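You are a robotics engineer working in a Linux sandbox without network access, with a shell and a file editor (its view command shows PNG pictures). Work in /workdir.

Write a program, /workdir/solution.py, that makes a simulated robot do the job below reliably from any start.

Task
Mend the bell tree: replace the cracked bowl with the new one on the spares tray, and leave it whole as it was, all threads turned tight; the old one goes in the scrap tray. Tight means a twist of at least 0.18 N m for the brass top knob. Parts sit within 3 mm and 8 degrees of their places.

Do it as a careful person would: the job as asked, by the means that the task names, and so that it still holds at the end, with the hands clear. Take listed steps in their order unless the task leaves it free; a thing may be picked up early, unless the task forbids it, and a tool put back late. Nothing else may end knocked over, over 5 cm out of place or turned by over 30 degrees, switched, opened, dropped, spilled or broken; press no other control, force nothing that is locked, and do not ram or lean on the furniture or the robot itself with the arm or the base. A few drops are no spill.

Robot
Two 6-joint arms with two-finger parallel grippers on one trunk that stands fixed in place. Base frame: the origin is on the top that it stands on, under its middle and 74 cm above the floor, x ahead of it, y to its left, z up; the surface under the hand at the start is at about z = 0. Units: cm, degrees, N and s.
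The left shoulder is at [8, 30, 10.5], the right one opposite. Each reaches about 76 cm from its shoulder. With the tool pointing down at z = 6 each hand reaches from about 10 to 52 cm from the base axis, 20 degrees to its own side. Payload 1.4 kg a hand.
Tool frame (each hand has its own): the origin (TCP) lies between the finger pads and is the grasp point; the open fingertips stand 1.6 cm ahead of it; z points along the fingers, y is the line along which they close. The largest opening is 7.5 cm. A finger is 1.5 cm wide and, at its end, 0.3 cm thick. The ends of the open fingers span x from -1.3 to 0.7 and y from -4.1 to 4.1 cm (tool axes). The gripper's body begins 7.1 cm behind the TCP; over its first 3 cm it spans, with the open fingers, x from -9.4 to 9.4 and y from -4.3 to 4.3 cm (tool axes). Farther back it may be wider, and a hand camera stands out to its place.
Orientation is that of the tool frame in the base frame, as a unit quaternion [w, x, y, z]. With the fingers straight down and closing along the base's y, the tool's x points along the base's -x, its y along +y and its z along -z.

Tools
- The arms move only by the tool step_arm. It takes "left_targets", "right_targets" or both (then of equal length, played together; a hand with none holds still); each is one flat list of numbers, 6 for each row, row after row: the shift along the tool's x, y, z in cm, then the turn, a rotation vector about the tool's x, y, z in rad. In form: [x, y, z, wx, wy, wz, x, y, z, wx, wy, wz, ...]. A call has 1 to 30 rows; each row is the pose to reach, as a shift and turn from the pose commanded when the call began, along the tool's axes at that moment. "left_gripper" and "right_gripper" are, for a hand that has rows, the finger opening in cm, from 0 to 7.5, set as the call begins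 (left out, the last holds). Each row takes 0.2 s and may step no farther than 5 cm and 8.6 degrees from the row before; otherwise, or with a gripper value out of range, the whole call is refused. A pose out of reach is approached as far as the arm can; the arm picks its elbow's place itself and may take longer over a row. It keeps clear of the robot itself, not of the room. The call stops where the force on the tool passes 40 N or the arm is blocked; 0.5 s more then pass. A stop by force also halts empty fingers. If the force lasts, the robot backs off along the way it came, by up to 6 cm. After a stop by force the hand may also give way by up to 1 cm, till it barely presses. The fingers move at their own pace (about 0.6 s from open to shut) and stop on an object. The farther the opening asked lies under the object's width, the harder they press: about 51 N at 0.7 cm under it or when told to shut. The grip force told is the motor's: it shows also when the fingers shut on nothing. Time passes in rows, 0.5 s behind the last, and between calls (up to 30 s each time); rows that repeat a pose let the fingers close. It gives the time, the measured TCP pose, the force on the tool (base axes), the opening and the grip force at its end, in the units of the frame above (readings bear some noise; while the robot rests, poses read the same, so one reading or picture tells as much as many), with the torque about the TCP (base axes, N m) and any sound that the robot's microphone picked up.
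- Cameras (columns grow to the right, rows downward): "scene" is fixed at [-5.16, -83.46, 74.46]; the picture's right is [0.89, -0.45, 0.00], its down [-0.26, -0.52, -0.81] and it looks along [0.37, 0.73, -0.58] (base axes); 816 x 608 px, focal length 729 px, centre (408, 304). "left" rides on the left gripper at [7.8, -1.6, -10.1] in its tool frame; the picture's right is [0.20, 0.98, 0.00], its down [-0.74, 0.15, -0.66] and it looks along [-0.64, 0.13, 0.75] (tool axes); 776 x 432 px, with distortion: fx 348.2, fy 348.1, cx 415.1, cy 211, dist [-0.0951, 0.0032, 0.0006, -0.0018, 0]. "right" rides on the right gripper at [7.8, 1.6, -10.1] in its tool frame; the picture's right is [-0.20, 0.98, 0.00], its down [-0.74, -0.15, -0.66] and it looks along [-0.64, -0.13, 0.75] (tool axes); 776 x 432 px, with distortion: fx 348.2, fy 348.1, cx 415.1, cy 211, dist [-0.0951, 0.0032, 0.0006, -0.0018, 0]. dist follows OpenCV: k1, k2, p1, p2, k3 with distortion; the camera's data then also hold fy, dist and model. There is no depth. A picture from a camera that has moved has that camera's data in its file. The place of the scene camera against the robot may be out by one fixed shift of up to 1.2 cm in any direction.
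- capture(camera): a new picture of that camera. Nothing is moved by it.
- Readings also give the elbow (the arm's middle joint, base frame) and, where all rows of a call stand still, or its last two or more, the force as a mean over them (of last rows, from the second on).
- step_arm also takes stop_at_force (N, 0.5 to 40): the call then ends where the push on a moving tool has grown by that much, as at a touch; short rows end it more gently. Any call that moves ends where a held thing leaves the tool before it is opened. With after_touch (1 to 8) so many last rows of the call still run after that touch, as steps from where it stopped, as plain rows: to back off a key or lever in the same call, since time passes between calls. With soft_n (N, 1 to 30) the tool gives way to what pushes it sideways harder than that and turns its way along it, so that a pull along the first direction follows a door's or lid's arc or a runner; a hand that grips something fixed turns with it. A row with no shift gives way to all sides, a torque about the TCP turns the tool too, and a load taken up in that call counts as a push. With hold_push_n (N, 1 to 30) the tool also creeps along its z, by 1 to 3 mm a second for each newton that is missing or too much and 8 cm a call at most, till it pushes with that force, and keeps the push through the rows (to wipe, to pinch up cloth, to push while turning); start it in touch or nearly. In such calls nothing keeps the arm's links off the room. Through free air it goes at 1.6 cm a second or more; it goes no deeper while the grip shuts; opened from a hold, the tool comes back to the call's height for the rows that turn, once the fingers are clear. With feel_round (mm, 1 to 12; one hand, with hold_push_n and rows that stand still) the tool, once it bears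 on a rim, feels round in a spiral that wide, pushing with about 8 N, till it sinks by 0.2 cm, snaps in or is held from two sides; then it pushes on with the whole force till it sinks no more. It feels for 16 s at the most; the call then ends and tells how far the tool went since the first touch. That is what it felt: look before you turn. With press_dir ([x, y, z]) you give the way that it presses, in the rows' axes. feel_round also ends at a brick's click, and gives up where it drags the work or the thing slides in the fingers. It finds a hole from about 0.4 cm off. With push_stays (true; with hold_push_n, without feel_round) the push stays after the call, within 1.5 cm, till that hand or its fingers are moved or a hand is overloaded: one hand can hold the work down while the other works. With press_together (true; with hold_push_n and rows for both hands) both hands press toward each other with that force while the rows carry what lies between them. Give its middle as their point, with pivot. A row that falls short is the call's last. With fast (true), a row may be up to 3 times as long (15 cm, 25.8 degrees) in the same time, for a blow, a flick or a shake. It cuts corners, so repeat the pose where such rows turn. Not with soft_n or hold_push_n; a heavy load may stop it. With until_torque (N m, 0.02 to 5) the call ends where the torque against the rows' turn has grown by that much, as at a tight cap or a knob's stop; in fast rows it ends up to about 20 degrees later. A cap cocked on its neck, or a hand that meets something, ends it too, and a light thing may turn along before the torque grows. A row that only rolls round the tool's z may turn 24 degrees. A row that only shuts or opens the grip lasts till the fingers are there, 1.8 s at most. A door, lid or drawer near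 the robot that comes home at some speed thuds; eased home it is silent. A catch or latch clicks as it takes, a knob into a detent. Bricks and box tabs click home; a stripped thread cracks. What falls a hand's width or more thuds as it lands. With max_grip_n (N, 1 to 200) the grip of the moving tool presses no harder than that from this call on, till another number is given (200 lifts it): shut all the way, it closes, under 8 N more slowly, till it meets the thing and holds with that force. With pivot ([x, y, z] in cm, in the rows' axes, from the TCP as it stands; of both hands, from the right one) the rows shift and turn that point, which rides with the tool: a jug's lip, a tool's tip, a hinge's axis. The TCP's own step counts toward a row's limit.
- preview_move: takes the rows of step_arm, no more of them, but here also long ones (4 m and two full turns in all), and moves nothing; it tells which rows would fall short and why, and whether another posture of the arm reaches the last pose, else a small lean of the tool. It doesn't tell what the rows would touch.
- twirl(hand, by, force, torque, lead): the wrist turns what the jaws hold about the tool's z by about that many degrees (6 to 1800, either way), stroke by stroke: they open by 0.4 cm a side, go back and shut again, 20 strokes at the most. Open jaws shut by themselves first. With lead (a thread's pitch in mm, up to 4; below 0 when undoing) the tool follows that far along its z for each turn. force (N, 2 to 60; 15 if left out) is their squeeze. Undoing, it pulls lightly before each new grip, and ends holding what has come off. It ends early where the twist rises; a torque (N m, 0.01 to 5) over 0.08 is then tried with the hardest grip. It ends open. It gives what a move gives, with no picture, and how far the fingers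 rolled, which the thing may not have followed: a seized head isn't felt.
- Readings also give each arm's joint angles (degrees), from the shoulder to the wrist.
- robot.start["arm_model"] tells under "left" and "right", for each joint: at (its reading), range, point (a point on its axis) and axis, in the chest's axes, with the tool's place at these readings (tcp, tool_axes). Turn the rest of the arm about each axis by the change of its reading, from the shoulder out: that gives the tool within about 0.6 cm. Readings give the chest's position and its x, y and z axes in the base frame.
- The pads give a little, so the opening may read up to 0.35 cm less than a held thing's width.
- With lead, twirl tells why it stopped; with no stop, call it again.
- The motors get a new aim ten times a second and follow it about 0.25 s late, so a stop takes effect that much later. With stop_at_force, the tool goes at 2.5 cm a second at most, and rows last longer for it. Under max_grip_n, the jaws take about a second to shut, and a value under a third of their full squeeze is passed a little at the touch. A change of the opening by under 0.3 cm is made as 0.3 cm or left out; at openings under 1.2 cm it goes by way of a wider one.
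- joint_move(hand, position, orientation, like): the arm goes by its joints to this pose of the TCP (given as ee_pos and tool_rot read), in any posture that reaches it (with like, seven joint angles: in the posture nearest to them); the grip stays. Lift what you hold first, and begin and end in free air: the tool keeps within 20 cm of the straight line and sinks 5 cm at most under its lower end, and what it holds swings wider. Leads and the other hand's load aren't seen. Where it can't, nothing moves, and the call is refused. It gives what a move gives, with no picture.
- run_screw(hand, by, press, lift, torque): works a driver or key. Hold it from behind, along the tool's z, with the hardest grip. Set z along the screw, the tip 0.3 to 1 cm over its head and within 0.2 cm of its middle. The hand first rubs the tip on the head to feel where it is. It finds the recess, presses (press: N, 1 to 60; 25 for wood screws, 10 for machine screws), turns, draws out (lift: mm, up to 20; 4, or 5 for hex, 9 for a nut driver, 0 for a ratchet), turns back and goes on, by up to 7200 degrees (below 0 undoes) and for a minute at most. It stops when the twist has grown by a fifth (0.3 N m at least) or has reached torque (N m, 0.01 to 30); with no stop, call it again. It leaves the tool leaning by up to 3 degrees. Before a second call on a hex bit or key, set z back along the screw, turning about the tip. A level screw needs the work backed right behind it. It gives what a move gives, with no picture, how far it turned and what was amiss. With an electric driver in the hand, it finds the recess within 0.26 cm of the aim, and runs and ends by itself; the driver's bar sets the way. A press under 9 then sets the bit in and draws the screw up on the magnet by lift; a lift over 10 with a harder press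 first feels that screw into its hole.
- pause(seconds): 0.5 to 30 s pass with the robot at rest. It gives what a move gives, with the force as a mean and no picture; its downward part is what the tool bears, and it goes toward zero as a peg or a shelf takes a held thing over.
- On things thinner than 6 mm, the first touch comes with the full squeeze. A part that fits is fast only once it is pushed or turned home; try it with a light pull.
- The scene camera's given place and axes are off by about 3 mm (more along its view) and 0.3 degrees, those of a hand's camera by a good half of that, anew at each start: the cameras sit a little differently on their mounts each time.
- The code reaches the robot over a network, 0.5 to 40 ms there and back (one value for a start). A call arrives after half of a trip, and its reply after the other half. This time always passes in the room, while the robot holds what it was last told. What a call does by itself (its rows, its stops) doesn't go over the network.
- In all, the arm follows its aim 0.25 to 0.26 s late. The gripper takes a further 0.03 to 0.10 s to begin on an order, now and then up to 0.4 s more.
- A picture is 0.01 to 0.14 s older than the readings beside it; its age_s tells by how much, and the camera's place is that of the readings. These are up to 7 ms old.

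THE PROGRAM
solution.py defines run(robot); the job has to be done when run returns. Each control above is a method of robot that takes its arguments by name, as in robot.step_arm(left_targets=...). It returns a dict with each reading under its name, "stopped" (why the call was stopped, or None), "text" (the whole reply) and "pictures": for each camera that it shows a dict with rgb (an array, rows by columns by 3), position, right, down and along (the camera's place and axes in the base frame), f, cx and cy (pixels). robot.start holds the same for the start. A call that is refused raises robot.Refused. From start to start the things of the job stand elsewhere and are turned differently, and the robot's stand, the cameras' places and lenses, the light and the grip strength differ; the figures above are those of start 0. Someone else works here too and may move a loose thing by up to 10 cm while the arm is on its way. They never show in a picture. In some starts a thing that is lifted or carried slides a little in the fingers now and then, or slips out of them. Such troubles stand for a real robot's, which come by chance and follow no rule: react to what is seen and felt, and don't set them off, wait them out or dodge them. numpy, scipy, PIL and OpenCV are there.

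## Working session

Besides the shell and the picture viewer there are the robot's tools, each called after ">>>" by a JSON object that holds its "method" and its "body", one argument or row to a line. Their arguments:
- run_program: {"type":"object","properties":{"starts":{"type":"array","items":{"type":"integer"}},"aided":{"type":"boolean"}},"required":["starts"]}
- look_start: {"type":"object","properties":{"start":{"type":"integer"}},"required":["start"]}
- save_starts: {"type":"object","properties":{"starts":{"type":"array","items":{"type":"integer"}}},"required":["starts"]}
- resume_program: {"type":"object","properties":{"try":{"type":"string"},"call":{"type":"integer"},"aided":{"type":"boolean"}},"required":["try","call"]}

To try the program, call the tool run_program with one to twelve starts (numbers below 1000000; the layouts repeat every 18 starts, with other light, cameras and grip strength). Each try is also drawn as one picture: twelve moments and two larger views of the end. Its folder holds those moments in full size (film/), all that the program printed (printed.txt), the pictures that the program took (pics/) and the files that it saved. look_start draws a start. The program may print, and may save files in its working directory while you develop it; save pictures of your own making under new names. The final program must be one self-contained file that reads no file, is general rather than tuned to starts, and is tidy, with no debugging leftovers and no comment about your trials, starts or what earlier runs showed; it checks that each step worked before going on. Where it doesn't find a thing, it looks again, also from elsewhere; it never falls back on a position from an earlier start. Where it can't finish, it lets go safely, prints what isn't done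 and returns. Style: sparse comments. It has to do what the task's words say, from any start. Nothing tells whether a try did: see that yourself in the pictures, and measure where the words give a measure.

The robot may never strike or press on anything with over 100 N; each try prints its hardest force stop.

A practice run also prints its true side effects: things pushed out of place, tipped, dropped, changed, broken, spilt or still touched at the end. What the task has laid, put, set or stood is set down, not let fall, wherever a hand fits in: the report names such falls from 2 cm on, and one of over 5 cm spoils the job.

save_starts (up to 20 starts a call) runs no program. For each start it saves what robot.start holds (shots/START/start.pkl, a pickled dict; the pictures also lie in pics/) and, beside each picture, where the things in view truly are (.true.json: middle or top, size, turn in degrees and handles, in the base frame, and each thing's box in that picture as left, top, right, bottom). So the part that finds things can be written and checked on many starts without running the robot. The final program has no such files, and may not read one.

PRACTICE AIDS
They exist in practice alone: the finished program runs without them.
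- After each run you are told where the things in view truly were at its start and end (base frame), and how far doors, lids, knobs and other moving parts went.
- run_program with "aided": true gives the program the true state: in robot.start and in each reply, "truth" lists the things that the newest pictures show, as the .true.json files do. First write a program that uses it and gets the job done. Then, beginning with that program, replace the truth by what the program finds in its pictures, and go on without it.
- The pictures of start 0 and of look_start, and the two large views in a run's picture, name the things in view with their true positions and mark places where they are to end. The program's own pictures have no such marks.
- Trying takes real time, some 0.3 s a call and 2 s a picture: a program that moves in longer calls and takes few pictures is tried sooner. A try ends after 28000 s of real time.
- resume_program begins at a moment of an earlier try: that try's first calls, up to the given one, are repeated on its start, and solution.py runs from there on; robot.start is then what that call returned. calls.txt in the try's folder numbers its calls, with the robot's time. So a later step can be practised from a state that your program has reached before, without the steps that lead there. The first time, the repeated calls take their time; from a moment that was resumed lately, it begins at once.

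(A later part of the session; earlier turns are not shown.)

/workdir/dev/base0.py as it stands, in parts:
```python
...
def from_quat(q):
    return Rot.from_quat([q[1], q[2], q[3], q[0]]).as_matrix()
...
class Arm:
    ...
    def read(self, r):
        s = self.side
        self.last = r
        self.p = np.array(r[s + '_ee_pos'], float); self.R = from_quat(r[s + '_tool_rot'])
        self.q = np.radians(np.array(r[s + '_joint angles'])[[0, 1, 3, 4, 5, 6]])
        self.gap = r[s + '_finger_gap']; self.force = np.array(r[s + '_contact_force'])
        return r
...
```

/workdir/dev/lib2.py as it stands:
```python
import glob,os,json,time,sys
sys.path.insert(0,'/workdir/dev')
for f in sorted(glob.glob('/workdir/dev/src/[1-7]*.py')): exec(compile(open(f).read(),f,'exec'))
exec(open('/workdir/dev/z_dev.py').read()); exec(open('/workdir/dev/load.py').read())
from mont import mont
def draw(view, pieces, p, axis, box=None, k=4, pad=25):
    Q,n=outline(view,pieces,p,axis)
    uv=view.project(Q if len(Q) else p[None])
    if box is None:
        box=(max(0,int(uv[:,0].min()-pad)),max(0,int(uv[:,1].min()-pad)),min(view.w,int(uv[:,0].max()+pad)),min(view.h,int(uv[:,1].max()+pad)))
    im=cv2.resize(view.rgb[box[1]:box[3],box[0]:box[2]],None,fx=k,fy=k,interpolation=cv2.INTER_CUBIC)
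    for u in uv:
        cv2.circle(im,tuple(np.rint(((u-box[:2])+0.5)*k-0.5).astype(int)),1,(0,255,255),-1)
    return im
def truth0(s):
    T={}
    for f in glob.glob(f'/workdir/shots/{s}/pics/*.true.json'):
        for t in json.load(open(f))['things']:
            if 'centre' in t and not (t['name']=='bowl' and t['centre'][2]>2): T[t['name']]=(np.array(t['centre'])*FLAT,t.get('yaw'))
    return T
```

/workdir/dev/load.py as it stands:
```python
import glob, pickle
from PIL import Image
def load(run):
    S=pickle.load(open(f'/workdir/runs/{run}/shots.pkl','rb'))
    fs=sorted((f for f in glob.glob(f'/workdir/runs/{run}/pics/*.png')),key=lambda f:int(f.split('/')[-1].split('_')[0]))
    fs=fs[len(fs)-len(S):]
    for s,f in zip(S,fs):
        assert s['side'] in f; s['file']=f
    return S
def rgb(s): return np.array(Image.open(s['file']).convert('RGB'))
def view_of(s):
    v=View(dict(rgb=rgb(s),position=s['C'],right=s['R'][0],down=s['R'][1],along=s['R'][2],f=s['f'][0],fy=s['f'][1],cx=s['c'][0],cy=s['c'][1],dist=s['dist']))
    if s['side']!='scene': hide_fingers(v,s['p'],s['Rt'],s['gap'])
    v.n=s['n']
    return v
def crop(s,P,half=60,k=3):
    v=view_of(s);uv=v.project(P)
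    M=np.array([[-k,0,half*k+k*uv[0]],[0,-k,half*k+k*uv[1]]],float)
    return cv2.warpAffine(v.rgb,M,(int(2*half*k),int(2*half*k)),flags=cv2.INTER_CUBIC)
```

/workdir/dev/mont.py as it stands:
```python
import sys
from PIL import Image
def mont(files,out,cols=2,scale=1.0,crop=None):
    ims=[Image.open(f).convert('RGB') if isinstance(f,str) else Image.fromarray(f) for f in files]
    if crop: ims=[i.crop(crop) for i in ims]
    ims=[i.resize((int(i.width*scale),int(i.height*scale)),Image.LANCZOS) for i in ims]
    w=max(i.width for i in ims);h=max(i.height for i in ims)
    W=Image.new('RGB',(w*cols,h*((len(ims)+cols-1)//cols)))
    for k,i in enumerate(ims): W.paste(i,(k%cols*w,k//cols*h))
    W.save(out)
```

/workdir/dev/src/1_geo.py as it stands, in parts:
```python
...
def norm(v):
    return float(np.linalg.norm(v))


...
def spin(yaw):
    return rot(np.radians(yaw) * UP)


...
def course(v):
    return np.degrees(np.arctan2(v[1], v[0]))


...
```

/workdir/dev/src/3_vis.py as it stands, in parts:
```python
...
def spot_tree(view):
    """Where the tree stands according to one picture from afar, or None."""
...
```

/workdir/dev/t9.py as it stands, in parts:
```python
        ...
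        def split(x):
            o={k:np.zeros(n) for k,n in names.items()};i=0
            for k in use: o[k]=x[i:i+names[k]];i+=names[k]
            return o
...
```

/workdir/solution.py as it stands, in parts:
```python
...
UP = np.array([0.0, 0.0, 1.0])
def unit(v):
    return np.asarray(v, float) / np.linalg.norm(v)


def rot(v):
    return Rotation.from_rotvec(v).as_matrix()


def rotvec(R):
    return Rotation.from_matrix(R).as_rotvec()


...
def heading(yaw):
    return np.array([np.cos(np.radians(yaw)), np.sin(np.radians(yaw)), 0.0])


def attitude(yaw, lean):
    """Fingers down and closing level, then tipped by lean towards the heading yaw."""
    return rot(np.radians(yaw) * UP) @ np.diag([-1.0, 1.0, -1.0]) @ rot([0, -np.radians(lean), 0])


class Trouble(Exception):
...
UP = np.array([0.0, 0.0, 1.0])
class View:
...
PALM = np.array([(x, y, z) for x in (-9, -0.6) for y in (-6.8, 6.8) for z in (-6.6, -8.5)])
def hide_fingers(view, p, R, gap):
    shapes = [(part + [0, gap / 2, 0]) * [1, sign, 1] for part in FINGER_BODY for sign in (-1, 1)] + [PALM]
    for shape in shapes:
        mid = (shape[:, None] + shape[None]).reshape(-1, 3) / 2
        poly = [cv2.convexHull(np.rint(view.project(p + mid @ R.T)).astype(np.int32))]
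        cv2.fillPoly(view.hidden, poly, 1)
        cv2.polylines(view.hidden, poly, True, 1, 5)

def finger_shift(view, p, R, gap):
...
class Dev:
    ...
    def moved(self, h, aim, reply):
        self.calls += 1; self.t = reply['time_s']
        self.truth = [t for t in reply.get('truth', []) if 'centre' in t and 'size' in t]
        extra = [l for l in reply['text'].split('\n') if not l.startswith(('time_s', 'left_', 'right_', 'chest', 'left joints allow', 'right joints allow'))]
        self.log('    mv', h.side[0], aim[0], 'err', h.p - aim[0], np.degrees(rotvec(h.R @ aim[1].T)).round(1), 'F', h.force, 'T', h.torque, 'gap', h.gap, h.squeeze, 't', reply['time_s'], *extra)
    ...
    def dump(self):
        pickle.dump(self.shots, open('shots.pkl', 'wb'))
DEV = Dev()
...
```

View /workdir/pics/z.png

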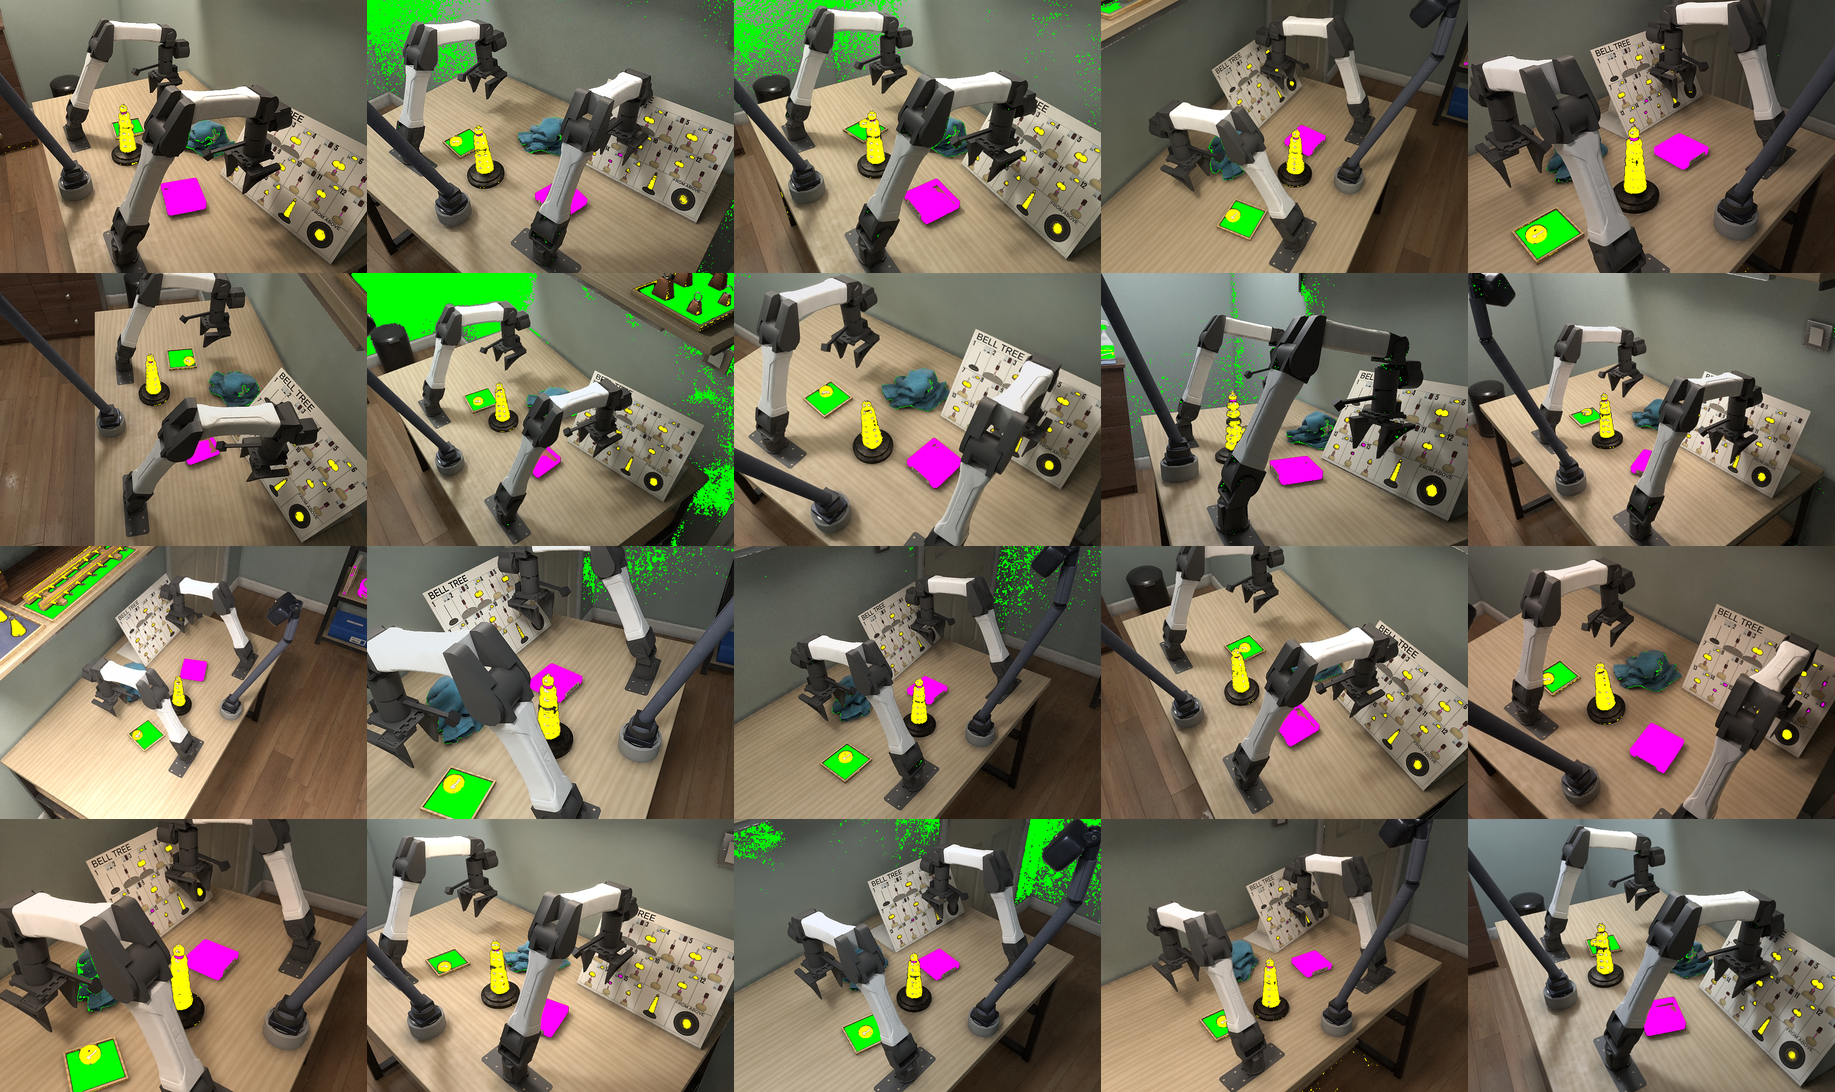

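```bash
cd /workdir/dev; cat > src/4_hand.py <<'E'

JOINTS = [0, 1, 3, 4, 5, 6]
LEAN = 32
OVER_TREE = 24.5
CAMERA = np.array([8.5, 0, -10])
HULL = np.vstack([PALM, CAMERA, [(0, -4, 0), (0, 4, 0), (4, 0, -11), (-9, 0, -17)]])


class Hand:
    """One arm. Its poses p, R allow for the joints' offsets; foot is where it sees the tree stand."""

    def __init__(self, robot, side):
        self.robot, self.side = robot, side
        model, chest = robot.start['arm_model'][side], np.array(robot.start['chest position'])
        self.zero = np.radians(model['at'])[JOINTS]
        self.limits = np.radians(model['range'])[JOINTS] + [0.02, -0.02]
        self.points = np.array(model['point'])[JOINTS] + chest
        self.axes = np.array([unit(model['axis'][i]) for i in JOINTS])
        self.tool = np.array(model['tcp']) + chest, rot(rotvec(np.array(model['tool_axes']).T))
        self.shoulder = self.points[0] * FLAT
        self.offsets, self.foot = np.zeros(6), None
        self.read(robot.start)
        self.resync()
        self.mount = finger_shift(View(robot.start['pictures'][side]), self.p, self.R, self.gap)

    def chain(self, q):
        R, t, points, axes = np.eye(3), np.zeros(3), [], []
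        for point, axis, turn in zip(self.points, self.axes, rot(self.axes * (q - self.zero)[:, None])):
            points.append(R @ point + t)
            axes.append(R @ axis)
            R, t = R @ turn, t + R @ (point - turn @ point)
        return R @ self.tool[0] + t, R @ self.tool[1], np.array(points), np.array(axes)

    def solve(self, p, R, q=None):
        if q is None:
            q = np.radians([self.bearing(p) * self.axes[0, 2], 0, 100, 55, 90, 0])
        for _ in range(40):
            here, turned, points, axes = self.chain(q + self.offsets)
            miss = np.r_[p - here, 20 * rotvec(R @ turned.T)]
            if norm(miss) < 2e-3:
                return q
            J = np.vstack([np.cross(axes, here - points).T, 20 * axes.T])
            step = np.linalg.solve(J.T @ J + 0.5 * np.eye(6), J.T @ miss)
            q = np.clip(q + step * min(1, 0.4 / np.abs(step).max()), *self.limits.T)
        return None

    def bearing(self, p):
        return course(p - self.shoulder)

    def read(self, reply):
        def get(name):
            return np.array(reply['%s_%s' % (self.side, name)], float)

        self.told = get('ee_pos'), Rotation.from_quat(np.roll(get('tool_rot'), -1)).as_matrix()
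        self.q = np.radians(get('joint angles'))[JOINTS]
        self.gap, self.squeeze, self.torque = float(get('finger_gap')), float(get('finger_force')), get('torque')
        self.p, self.R = self.corrected(*self.told)

    def resync(self):
        self.sent, self.astray = self.told, True
        self.aim, self.trim = (self.p, self.R), np.zeros(3)

    def corrected(self, p, R):
        p0, R0 = self.chain(self.q)[:2]
        p1, R1 = self.chain(self.q + self.offsets)[:2]
        return p1 + R1 @ R0.T @ (p - p0), R1 @ R0.T @ R

    def set_offsets(self, offsets):
        self.offsets = offsets
        self.p, self.R = self.corrected(*self.told)
        self.aim, self.trim = self.corrected(*self.sent), np.zeros(3)

    def look(self):
        view = View(self.robot.capture(camera=self.side)['pictures'][self.side])
        view.C, R = self.corrected(view.C - self.told[1] @ self.mount, view.R.T)
        view.R = R.T
        hide_fingers(view, self.p, self.R, self.gap)
        DEV.shot(self, view)  #DEV
        return view

    def between(self, start, end, count):
        """Poses on the way from start to end, swinging round the shoulder."""
        b0, b1 = self.bearing(start[0]), self.bearing(end[0])
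        p0, p1 = spin(-b0) @ (start[0] - self.shoulder), spin(-b1) @ (end[0] - self.shoulder)
        R0 = spin(-b0) @ start[1]
        turn = rotvec(spin(-b1) @ end[1] @ R0.T)
        swings = [(k, spin(b0 + k * (b1 - b0))) for k in np.arange(1, count + 1) / count]
        return [(self.shoulder + S @ (p0 + k * (p1 - p0)), S @ rot(k * turn) @ R0) for k, S in swings]

    def plan(self, stops, pace, swing):
        q, rows = self.q, []
        for start, end in zip([self.aim] + stops, stops):
            way = [start] + self.between(start, end, 4)
            need = 4 * max(max(norm(b[0] - a[0]) / pace, np.degrees(norm(rotvec(b[1] @ a[1].T))) / swing)
                           for a, b in zip(way, way[1:]))
            for p, R in self.between(start, end, int(need) + 1):
                q = self.solve(p + self.trim, R, q)
                if q is None:
                    return None
                rows.append(self.chain(q)[:2])
        return rows

    def targets(self, rows):
        p0, R0 = self.sent
        return {self.side + '_targets': np.ravel([np.r_[R0.T @ (p - p0), rotvec(R0.T @ R)] for p, R in rows]).tolist()}

    def follow(self, stops, pace=4.0, swing=8.0, grip=None, wait=0, **options):
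        """Runs through the poses; False if the move was cut short."""
        rows = self.plan(stops, pace, swing)
        if rows is None:
            raise Trouble('the %s hand cannot get to %s' % (self.side, np.round(stops[-1][0], 1)))
        rows += rows[-1:] * wait
        if swing > 8:
            options['fast'] = True
        if grip is not None:
            options[self.side + '_gripper'] = float(np.clip(grip, 0, 7.5))
        for i in range(0, len(rows), 30):
            reply = self.robot.step_arm(**self.targets(rows[i:i + 30]), **options)
            self.read(reply)
            self.sent = rows[i:i + 30][-1]
            DEV.moved(self, stops[-1], reply)  #DEV
            if reply['stopped'] or 'out of reach' in reply['text']:
                self.resync()
                return False
        self.aim = stops[-1]
        return True

    def move(self, p, R=None, **options):
        return self.follow([(p, self.aim[1] if R is None else R)], **options)

    def shift(self, by, **options):
        return self.move(self.aim[0] + by, **options)

    def fingers(self, gap, wait=1, **options):
        return self.follow([self.aim], grip=gap, wait=wait, **options)

    def settle(self, p, R=None, within=0.12, tries=3, **options):
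        """Moves, then trims away what the joints' friction left over."""
        ok = self.move(p, R, **options)
        for _ in range(tries):
            if not ok or norm(p - self.p) < within:
                break
            self.trim = np.clip(self.trim + 0.8 * (p - self.p), -0.6, 0.6)
            ok = self.move(p)
        return ok

    def anchor(self):
        """After a stop the commanded pose is known only roughly; an absolute move in free air sets it anew."""
        p, R = self.told
        try:
            self.read(self.robot.joint_move(hand=self.side, position=p.tolist(),
                                            orientation=np.roll(Rotation.from_matrix(R).as_quat(), 1).tolist(),
                                            like=np.insert(np.degrees(self.q), 2, 0).tolist()))
        except self.robot.Refused:
            return
        self.sent, self.astray = (p, R), False
        self.set_offsets(self.offsets)

    def headroom(self, p):
        """The height at which the hand and its camera pass safely there."""
        if self.foot is None:
            return OVER_TREE + 2
        near = min(norm((p - back * heading(self.bearing(p)) - self.foot) * FLAT) for back in (0, 6, 12))
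        return float(np.clip(OVER_TREE - 0.9 * (near - 11), 8, OVER_TREE))

    def route(self, p, R):
        def lifted(pose):
            return np.r_[pose[0][:2], max(pose[0][2], self.headroom(pose[0]))], pose[1]

        def cruising(pose):
            point, turned = lifted(pose)
            return point, turned if self.solve(point + UP, turned) is not None else attitude(self.bearing(point), LEAN + 4)

        distance = norm((p - self.aim[0]) * FLAT)
        if distance < 2:
            return [(p, R)]
        start, end = cruising(self.aim), cruising((p, R))
        way = [start] + [cruising(pose) for pose in self.between(start, end, int(distance / 7) + 1)]
        if start[0][2] > self.aim[0][2] + 5:
            way.insert(0, (self.aim[0] + 4 * UP, self.aim[1]))
        if end[0][2] > p[2] + 5:
            way.append((p + 4 * UP, R))
        return way + [(p, R)]

    def travel(self, p, R, **options):
        if self.astray and self.p[2] > self.headroom(self.p) - 1:
            self.anchor()
        self.trim = np.zeros(3)
        return self.follow(self.route(p, R), **options)

    def clear_of_tree(self, p, R):
        P = p + HULL @ R.T
        return bool(np.all((P[:, 2] > OVER_TREE) | (np.linalg.norm((P - self.foot) * FLAT, axis=1) > 7)))

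E
cat > z_dev.py <<'E'

import pickle, time, os, copy, traceback
np.set_printoptions(precision=2, suppress=True, linewidth=200, legacy='1.25')
class Dev:
    def __init__(self):
        self.shots = []; self.f = None; self.truth = []; self.tag = ''; self.calls = 0; self.t = 0; self.t0 = time.time()
    def wrap(self, robot):
        dev = self
        class W:
            def __getattr__(s, name):
                f = getattr(robot, name)
                if name in ('start', 'Refused'): return f
                def g(**k):
                    dev.calls += 1
                    try: r = f(**k)
                    except robot.Refused as e:
                        dev.log('REFUSED', name, e); raise
                    if r.get('truth'): dev.truth = [t for t in r['truth'] if 'centre' in t and 'size' in t]
                    dev.t = r.get('time_s', dev.t)
                    if name == 'preview_move': dev.log('    preview', r['text'][:300].replace('\n', ' | '))
                    return r
                return g
            def __reduce__(s): return (int, ())
        return W()
    def log(self, *a):
        if self.f is None: self.f = open('log.txt', 'a')
        a = [round(float(x), 2) if isinstance(x, (float, np.floating)) else x for x in a]
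        print('[%d %.0f %ds]' % (self.calls, self.t, time.time() - self.t0), *a, file=self.f, flush=True)
    def shot(self, hand, view):
        n = len(self.shots); view.n = n
        self.shots.append(dict(n=n, tag=self.tag, side=hand.side if hand else 'scene', C=view.C, R=view.R, f=view.f, c=view.c, dist=view.dist, truth=self.truth, call=self.calls,
                               **(dict(p=hand.p, Rt=hand.R, gap=hand.gap, q=hand.q, foot=hand.foot) if hand else {})))
        self.log('  shot', n, hand.side if hand else 'scene', self.tag); self.dump()
    def moved(self, h, aim, reply):
        extra = [l for l in reply['text'].split('\n') if not l.startswith(('time_s', 'left_', 'right_', 'chest', 'left joints allow', 'right joints allow'))]
        self.log('    mv', h.side[0], aim[0], 'err', h.p - aim[0], np.degrees(rotvec(h.R @ aim[1].T)).round(1), 'F', np.array(reply[h.side + '_contact_force']), 'Tz', h.torque[2], 'gap', h.gap, h.squeeze, *extra)
    def fit(self, what, f):
        self.log('  fit', what, f.p, np.degrees(f.axis[:2]).round(1), 'score', f.score, 'hue', getattr(f, 'hue', -1), 'sup', f.support)
    def true(self, *names):
        return [(t['name'][:7], t['size'][1], t['centre'], t['yaw'], t['tilt']) for t in self.truth if any(n in t['name'] for n in names) and not (t['name'] == 'bowl' and t['size'][1] > 5)]
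    def step(self, tag, job=None):
        self.tag = tag; self.log('==', tag, self.true('stand', 'knob', 'bowl', 'spacer', 'collar', 'tray'))
        if job is not None: pickle.dump(job.__dict__, open('ck%d.pkl' % self.calls, 'wb')) if False else None
    def dump(self):
        pickle.dump(self.shots, open('shots.pkl', 'wb'))
DEV = Dev()
E
cat > e6.py <<'E'
def run(robot):
    robot = DEV.wrap(robot)
    L, R = Hand(robot, 'left'), Hand(robot, 'right')
    foot = spot_tree(View(robot.start['pictures']['scene']))
    L.foot = R.foot = foot
    L.anchor(); R.anchor()
    for h, p, a in ((L, [30, 30, 10], attitude(0, 32)), (L, [20, 30, 2], attitude(0, 32)), (L, [24, 30, 2], attitude(0, 32)), (L, [22, 30, 2], attitude(60, 32)), (L, [13, 0, 9], attitude(0, 32))):
        q = h.solve(np.array(p, float), a)
        if q is None: DEV.log('no ik', p); continue
        r = robot.preview_move(**h.targets([h.chain(q)[:2]]))
        DEV.log(p, {k: v for k, v in r.items() if k not in ('truth', 'pictures')})
    for h, poses in ((L, ((0, 24, 15, 0), (0, 20, 16, -10), (35, 22, 15, 5), (70, 22, 15, 5), (35, 20, 22, 20), (0, 20, 22, 20))), (R, ((0, 24, 15, 0), (30, 20, 16, 0), (30, 18, 22, 20)))):
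        for b, r, z, lean in poses:
            p, a = h.shoulder + r * heading(b) + z * UP, attitude(b, lean)
            if h.solve(p, a) is None or not h.clear_of_tree(p, a): DEV.log('skip', b, r, z, lean); continue
            try: h.travel(p, a)
            except Trouble as e: DEV.log(e); continue
            h.look()
    b = L.bearing(foot); A = attitude(b, LEAN); c = foot + 25.5 * UP
    L.travel(c, A)
    rng = np.random.default_rng(1)
    for mode in ('plain', 'wait', 'dither1', 'dither2', 'dither3'):
        E = []
        for k in range(8):
            p = c + rng.uniform(-1, 1, 3) * (1.0 if k % 4 == 0 else 0.15)
            q = L.solve(p, A, L.q)
            amps = dict(plain=[0], wait=[0] * 6, dither1=[.6, -.5, .4, -.3, .2, -.1, 0], dither2=[1.0, -.8, .6, -.4, .2, 0], dither3=[.5, -.35, .2, 0])[mode]
            rows = [L.chain(q + np.radians(a) * np.array([1, 1, 1, 1, 1, 1]))[:2] for a in amps]
            L.read(robot.step_arm(**L.targets(rows))); L.sent = rows[-1]; L.aim = (p, A)
            E.append(L.p - p)
            DEV.log(mode, L.p - p, np.degrees(L.q - q))
        print(mode, np.sqrt((np.array(E) ** 2).mean(0)), np.std(E, 0))
E
cat src/[1-4]*.py z_dev.py e6.py > ../solution.py
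```

```text
(no output)
```

>>> {"method": "run_program", "body": {
  "starts": [1,14],
  "aided": true
}}

```text
start 1: the program ran to its end; ended at 81 s after 64 calls; force stops 0; side effects: none; picture: runs/007_start1/film.png
truly, at the start (base frame, cm): bell tree stand middle [16.7, 4.1, 10.1], turned -148.0 degrees; bowl middle [16.7, 4.1, 4.6], turned -148.0 degrees; bowl middle [16.7, 4.1, 7.1], turned -148.0 degrees; bowl middle [16.7, 4.1, 9.6], turned -148.0 degrees; bowl middle [21.0, 24.3, 1.5], turned -138.0 degrees; bowl middle [16.7, 4.1, 14.6], turned -148.0 degrees; bowl middle [16.7, 4.1, 17.0], turned -148.0 degrees; red collar middle [16.7, 4.1, 18.4], turned -148.0 degrees; brass top knob middle [16.7, 4.1, 20.2], turned -148.0 degrees; cracked bowl middle [16.7, 4.1, 12.1], turned -148.0 degrees; bell tree leaflet middle [50.9, -37.3, 13.3], turned -90.0 degrees; scrap tray middle [23.3, -22.3, 1.3], turned -105.0 degrees; spares tray middle [23.0, 21.7, 0.6], turned -98.0 degrees; blue t-shirt middle [43.7, -1.9, 3.2], its own corners (two of the hem, then the upper outer ends) [[51.6, -1.5, 0.1], [44.4, -2.3, 0.1], [38.8, 7.9, 0.1], [49.2, -9.6, 0.1]], the middle of its top edge [35.3, 0.3, 0.5], 20% lying open
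truly, at the end (base frame, cm): bell tree stand middle [16.7, 4.1, 10.1], turned -148.0 degrees; bowl middle [16.7, 4.1, 4.6], turned -148.0 degrees; bowl middle [16.7, 4.1, 7.1], turned -148.0 degrees; bowl middle [16.7, 4.1, 9.6], turned -148.0 degrees; bowl middle [21.0, 24.3, 1.5], turned -138.0 degrees; bowl middle [16.7, 4.1, 14.6], turned -148.0 degrees; bowl middle [16.7, 4.1, 17.0], turned -148.0 degrees; red collar middle [16.7, 4.1, 18.4], turned -148.0 degrees; brass top knob middle [16.7, 4.1, 20.2], turned -148.0 degrees; cracked bowl middle [16.7, 4.1, 12.1], turned -148.0 degrees; scrap tray top [23.3, -22.3, 0.4], turned -105.0 degrees; scrap tray middle [23.3, -22.3, 1.3], turned -105.0 degrees; spares tray middle [23.0, 21.7, 0.6], turned -98.0 degrees; blue t-shirt middle [43.7, -1.9, 3.2], its own corners (two of the hem, then the upper outer ends) [[51.6, -1.5, 0.1], [44.4, -2.3, 0.1], [38.8, 7.9, 0.1], [49.2, -9.6, 0.1]], the middle of its top edge [35.3, 0.3, 0.5], 20% lying open; bell tree leaflet middle [50.9, -37.3, 13.3], turned -90.0 degrees
plain [0.04 0.08 0.07] [0.04 0.08 0.05]
wait [0.06 0.06 0.04] [0.05 0.05 0.04]
dither1 [0.03 0.03 0.04] [0.03 0.03 0.04]
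dither2 [0.05 0.04 0.06] [0.04 0.03 0.03]
dither3 [0.03 0.03 0.05] [0.03 0.03 0.04]

start 14: the program crashed; ended at 8 s after 13 calls; force stops 0; side effects: none; picture: runs/007_start14/film.png
truly, at the start (base frame, cm): bell tree stand middle [23.6, 13.6, 10.1], turned -26.0 degrees; bowl middle [23.6, 13.6, 4.6], turned -26.0 degrees; bowl middle [23.6, 13.6, 7.1], turned -26.0 degrees; bowl middle [23.6, 13.6, 9.6], turned -26.0 degrees; bowl middle [19.6, 38.0, 1.5], turned -176.0 degrees; bowl middle [23.6, 13.6, 14.6], turned -26.0 degrees; bowl middle [23.6, 13.6, 17.0], turned -26.0 degrees; red collar middle [23.6, 13.6, 18.4], turned -26.0 degrees; brass top knob middle [23.6, 13.6, 20.2], turned -26.0 degrees; cracked bowl middle [23.6, 13.6, 12.1], turned -26.0 degrees; scrap tray top [22.3, -8.3, 0.4], turned -84.0 degrees; bell tree leaflet middle [55.7, -21.1, 13.3], turned -91.0 degrees; blue t-shirt middle [43.7, 13.1, 3.2], its own corners (two of the hem, then the upper outer ends) [[51.6, 13.5, 0.1], [44.4, 12.7, 0.1], [38.8, 22.9, 0.1], [49.2, 5.4, 0.1]], the middle of its top edge [35.3, 15.3, 0.5], 20% lying open; spares tray middle [22.4, 36.5, 0.6], turned -96.0 degrees; scrap tray middle [22.3, -8.3, 1.3], turned -84.0 degrees
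truly, at the end (base frame, cm): bell tree stand middle [23.6, 13.6, 10.1], turned -26.0 degrees; bowl middle [23.6, 13.6, 4.6], turned -26.0 degrees; bowl middle [23.6, 13.6, 7.1], turned -26.0 degrees; bowl middle [23.6, 13.6, 9.6], turned -26.0 degrees; bowl middle [19.6, 38.0, 1.5], turned -176.0 degrees; bowl middle [23.6, 13.6, 14.6], turned -26.0 degrees; bowl middle [23.6, 13.6, 17.0], turned -26.0 degrees; red collar middle [23.6, 13.6, 18.4], turned -26.0 degrees; brass top knob middle [23.6, 13.6, 20.2], turned -26.0 degrees; cracked bowl middle [23.6, 13.6, 12.1], turned -26.0 degrees; scrap tray top [22.3, -8.3, 0.4], turned -84.0 degrees; blue t-shirt middle [43.7, 13.1, 3.2], its own corners (two of the hem, then the upper outer ends) [[51.6, 13.5, 0.1], [44.4, 12.7, 0.1], [38.8, 22.9, 0.1], [49.2, 5.4, 0.1]], the middle of its top edge [35.3, 15.3, 0.5], 20% lying open; spares tray middle [22.4, 36.5, 0.6], turned -96.0 degrees; scrap tray middle [22.3, -8.3, 1.3], turned -84.0 degrees; bell tree leaflet middle [55.7, -21.1, 13.3], turned -91.0 degrees
Traceback (most recent call last):
  File "solution.py", line 677, in run
    L.travel(c, A)
    ~~~~~~~~^^^^^^
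  File "solution.py", line 606, in travel
    return self.follow(self.route(p, R), **options)
           ~~~~~~~~~~~^^^^^^^^^^^^^^^^^^^^^^^^^^^^^
  File "solution.py", line 528, in follow
    raise Trouble('the %s hand cannot get to %s' % (self.side, np.round(stops[-1][0], 1)))
<run_path>.Trouble: the left hand cannot get to [24.2 13.7 25.5]
```

```bash
cd /workdir/dev; grep -v "preview\|wait\|dither[12]" ../runs/007_start1/log.txt | cut -c1-420; echo; grep -v "preview\|text" ../runs/007_start14/log.txt | cut -c1-200;  python3 -c "
exec(open('lib2.py').read())
S=load('007_start1')+load('007_start14')
mont([rgb(s)[::-1,::-1].copy() for s in S],'../pics/z.png',3,0.7)
"
```

```text
[3 2 2s] [30, 30, 10] {'stopped': None, 'text': 'every row is in reach', 'every row is in reach': ''}
[4 2 2s] [20, 30, 2] {'stopped': None, 'text': "left hand would fall short: row 1 (row 1: the arm would meet the robot's body; short by 6.8 cm and 11.0 degrees; no clear posture reaches the last pose from here)", 'left hand would fall short': "row 1 (row 1: the arm would meet the robot's body; short by 6.8 cm and 11.0 degrees; no clear posture reaches the last pose from here)"}
[5 2 2s] [24, 30, 2] {'stopped': None, 'text': "left hand would fall short: row 1 (row 1: the arm would meet the robot's body; short by 3.2 cm and 6.0 degrees; no clear posture reaches the last pose from here; it does with the tool turned by [-18.0, 21.0, -11.0] degrees about the base axes)", 'left hand would fall short': "row 1 (row 1: the arm would meet the robot's body; short by 3.2 cm and 6.0 degrees; no clear po
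[6 2 2s] [22, 30, 2] {'stopped': None, 'text': 'every row is in reach', 'every row is in reach': ''}
[7 2 2s] [13, 0, 9] {'stopped': None, 'text': "left hand would fall short: row 1 (row 1: the arm would meet the robot's body; short by 2.9 cm and 2.0 degrees; no clear posture reaches the last pose from here; it does with the tool turned by [0.0, 15.0, 0.0] degrees about the base axes)", 'left hand would fall short': "row 1 (row 1: the arm would meet the robot's body; short by 2.9 cm and 2.0 degrees; no clear posture
[8 4 3s]     mv l [30.   29.99 15.  ] err [ 0.26 -0.11  0.03] [-0.3 -0.3 -0.1] F [ 1.9 -0.6  1.2] Tz -0.01 gap 7.5 0.1
[9 4 4s]   shot 0 left 
[9 4 4s] skip 0 20 16 -10
[10 6 5s]     mv l [24.02 42.61 15.  ] err [-0.08 -0.07  0.01] [-0.1  0.5  0.2] F [0.5 0.3 1. ] Tz 0.05 gap 7.5 0.0
[11 6 6s]   shot 1 left 
[12 8 7s]     mv l [13.52 50.66 15.  ] err [-0.03 -0.2   0.05] [-0.2  0.3 -0.1] F [-0.2 -1.8 -0.6] Tz 0.03 gap 7.5 0.1
[13 8 8s]   shot 2 left 
[14 11 9s]     mv l [22.38 41.46 22.  ] err [ 0.11 -0.04 -0.11] [-0.2  0.   0.1] F [-0.1  0.4 -0.8] Tz -0.05 gap 7.5 0.1
[15 11 10s]   shot 3 left 
[16 13 11s]     mv l [26.   29.99 22.  ] err [ 0.07 -0.16 -0.03] [ 0.   0.1 -0.2] F [ 0.9  1.4 -0.5] Tz -0.06 gap 7.5 0.1
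[17 13 12s]   shot 4 left 
[18 15 13s]     mv r [ 30.   -30.01  15.  ] err [ 0.13  0.19 -0.07] [ 0.1 -0.   0.2] F [ 8.1 -1.2  4.2] Tz 0.09 gap 7.5 0.1
[19 15 13s]   shot 5 right 
[20 16 14s]     mv r [ 23.32 -20.01  16.  ] err [ 0.27  0.11 -0.04] [ 0.5 -0.1 -0.2] F [-0.7 -0.8 -0.5] Tz 0.03 gap 7.5 0.0
[21 16 15s]   shot 6 right 
[22 18 16s]     mv r [ 21.59 -21.01  22.  ] err [-0.04 -0.07 -0.1 ] [-0.2  0.4 -0.1] F [ 3.7 -0.5  0.1] Tz 0.05 gap 7.5 0.1
[23 18 17s]   shot 7 right 
[24 21 19s]     mv l [17.47  5.63 25.5 ] err [-0.09  0.23 -0.17] [0.5 0.1 0. ] F [ 0.7  0.8 -1.1] Tz -0.04 gap 7.5 0.1
[25 22 19s] plain [-0.04  0.08 -0.07] [ 0.31  0.1  -0.09  0.38  0.48  0.33]
[26 23 19s] plain [ 0.02  0.05 -0.15] [ 0.06 -0.31  0.64 -0.43  0.33  0.11]
[27 23 20s] plain [ 0.01 -0.05 -0.03] [ 0.2  -0.06  0.2  -0.23  0.2   0.06]
[28 24 20s] plain [ 0.1  -0.19 -0.03] [ 0.05  0.22 -0.09 -0.34  0.16  0.08]
[29 25 21s] plain [ 0.   -0.02 -0.06] [ 0.03  0.21 -0.17  0.16  0.11  0.05]
[30 26 21s] plain [-0.01  0.05 -0.09] [ 0.05 -0.07  0.19 -0.12  0.11  0.16]
[31 26 22s] plain [-0.03 -0.03  0.01] [ 0.21 -0.05  0.05 -0.19  0.14  0.04]
[32 27 22s] plain [ 0.02 -0.01 -0.03] [ 0.04 -0.02  0.11 -0.08  0.11  0.05]
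[57 71 49s] dither3 [-0.04  0.01 -0.  ] [-0.01  0.05 -0.02  0.06 -0.06  0.02]
[58 73 49s] dither3 [-0.05 -0.03  0.01] [ 0.12  0.13 -0.23  0.1   0.11  0.27]
[59 74 50s] dither3 [ 0.01  0.   -0.02] [-0.09  0.16 -0.21  0.16 -0.04  0.05]
[60 75 51s] dither3 [ 0.05 -0.   -0.06] [-0.09  0.04  0.01 -0.05 -0.05 -0.09]
[61 77 52s] dither3 [ 0.01  0.08 -0.09] [-0.08  0.    0.05  0.14  0.    0.04]
[62 78 53s] dither3 [ 0.03  0.01 -0.03] [-0.18 -0.03  0.04 -0.11 -0.11 -0.14]
[63 79 53s] dither3 [ 0.03  0.   -0.03] [-0.08  0.07  0.01  0.01 -0.09 -0.1 ]
[64 81 54s] dither3 [ 0.01  0.03 -0.09] [-0.1   0.2  -0.06  0.16 -0.   -0.11]

[7 2 2s] the left hand cannot get to [30. 30. 15.]
[7 2 2s] skip 0 20 16 -10
[7 2 2s] the left hand cannot get to [24.  42.6 15. ]
[7 2 2s] the left hand cannot get to [13.5 50.7 15. ]
[7 2 2s] the left hand cannot get to [22.4 41.5 22. ]
[7 2 2s] the left hand cannot get to [26. 30. 22.]
[8 4 3s]     mv r [ 30.   -30.01  15.  ] err [ 0.11  0.1  -0.13] [0.1 0.5 0. ] F [2.4 0.7 1.7] Tz -0.03 gap 7.5 0.0
[9 4 4s]   shot 0 right 
[10 6 5s]     mv r [ 23.32 -20.01  16.  ] err [0.01 0.22 0.03] [ 0.3 -0.2 -0.7] F [6.2 1.3 4. ] Tz -0.04 gap 7.5 0.0
[11 6 6s]   shot 1 right 
[12 8 7s]     mv r [ 21.59 -21.01  22.  ] err [-0.3   0.06 -0.01] [-0.4  0.3 -0.4] F [-0.8  1.2  2.1] Tz -0.06 gap 7.5 0.0
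[13 8 7s]   shot 2 right 
```

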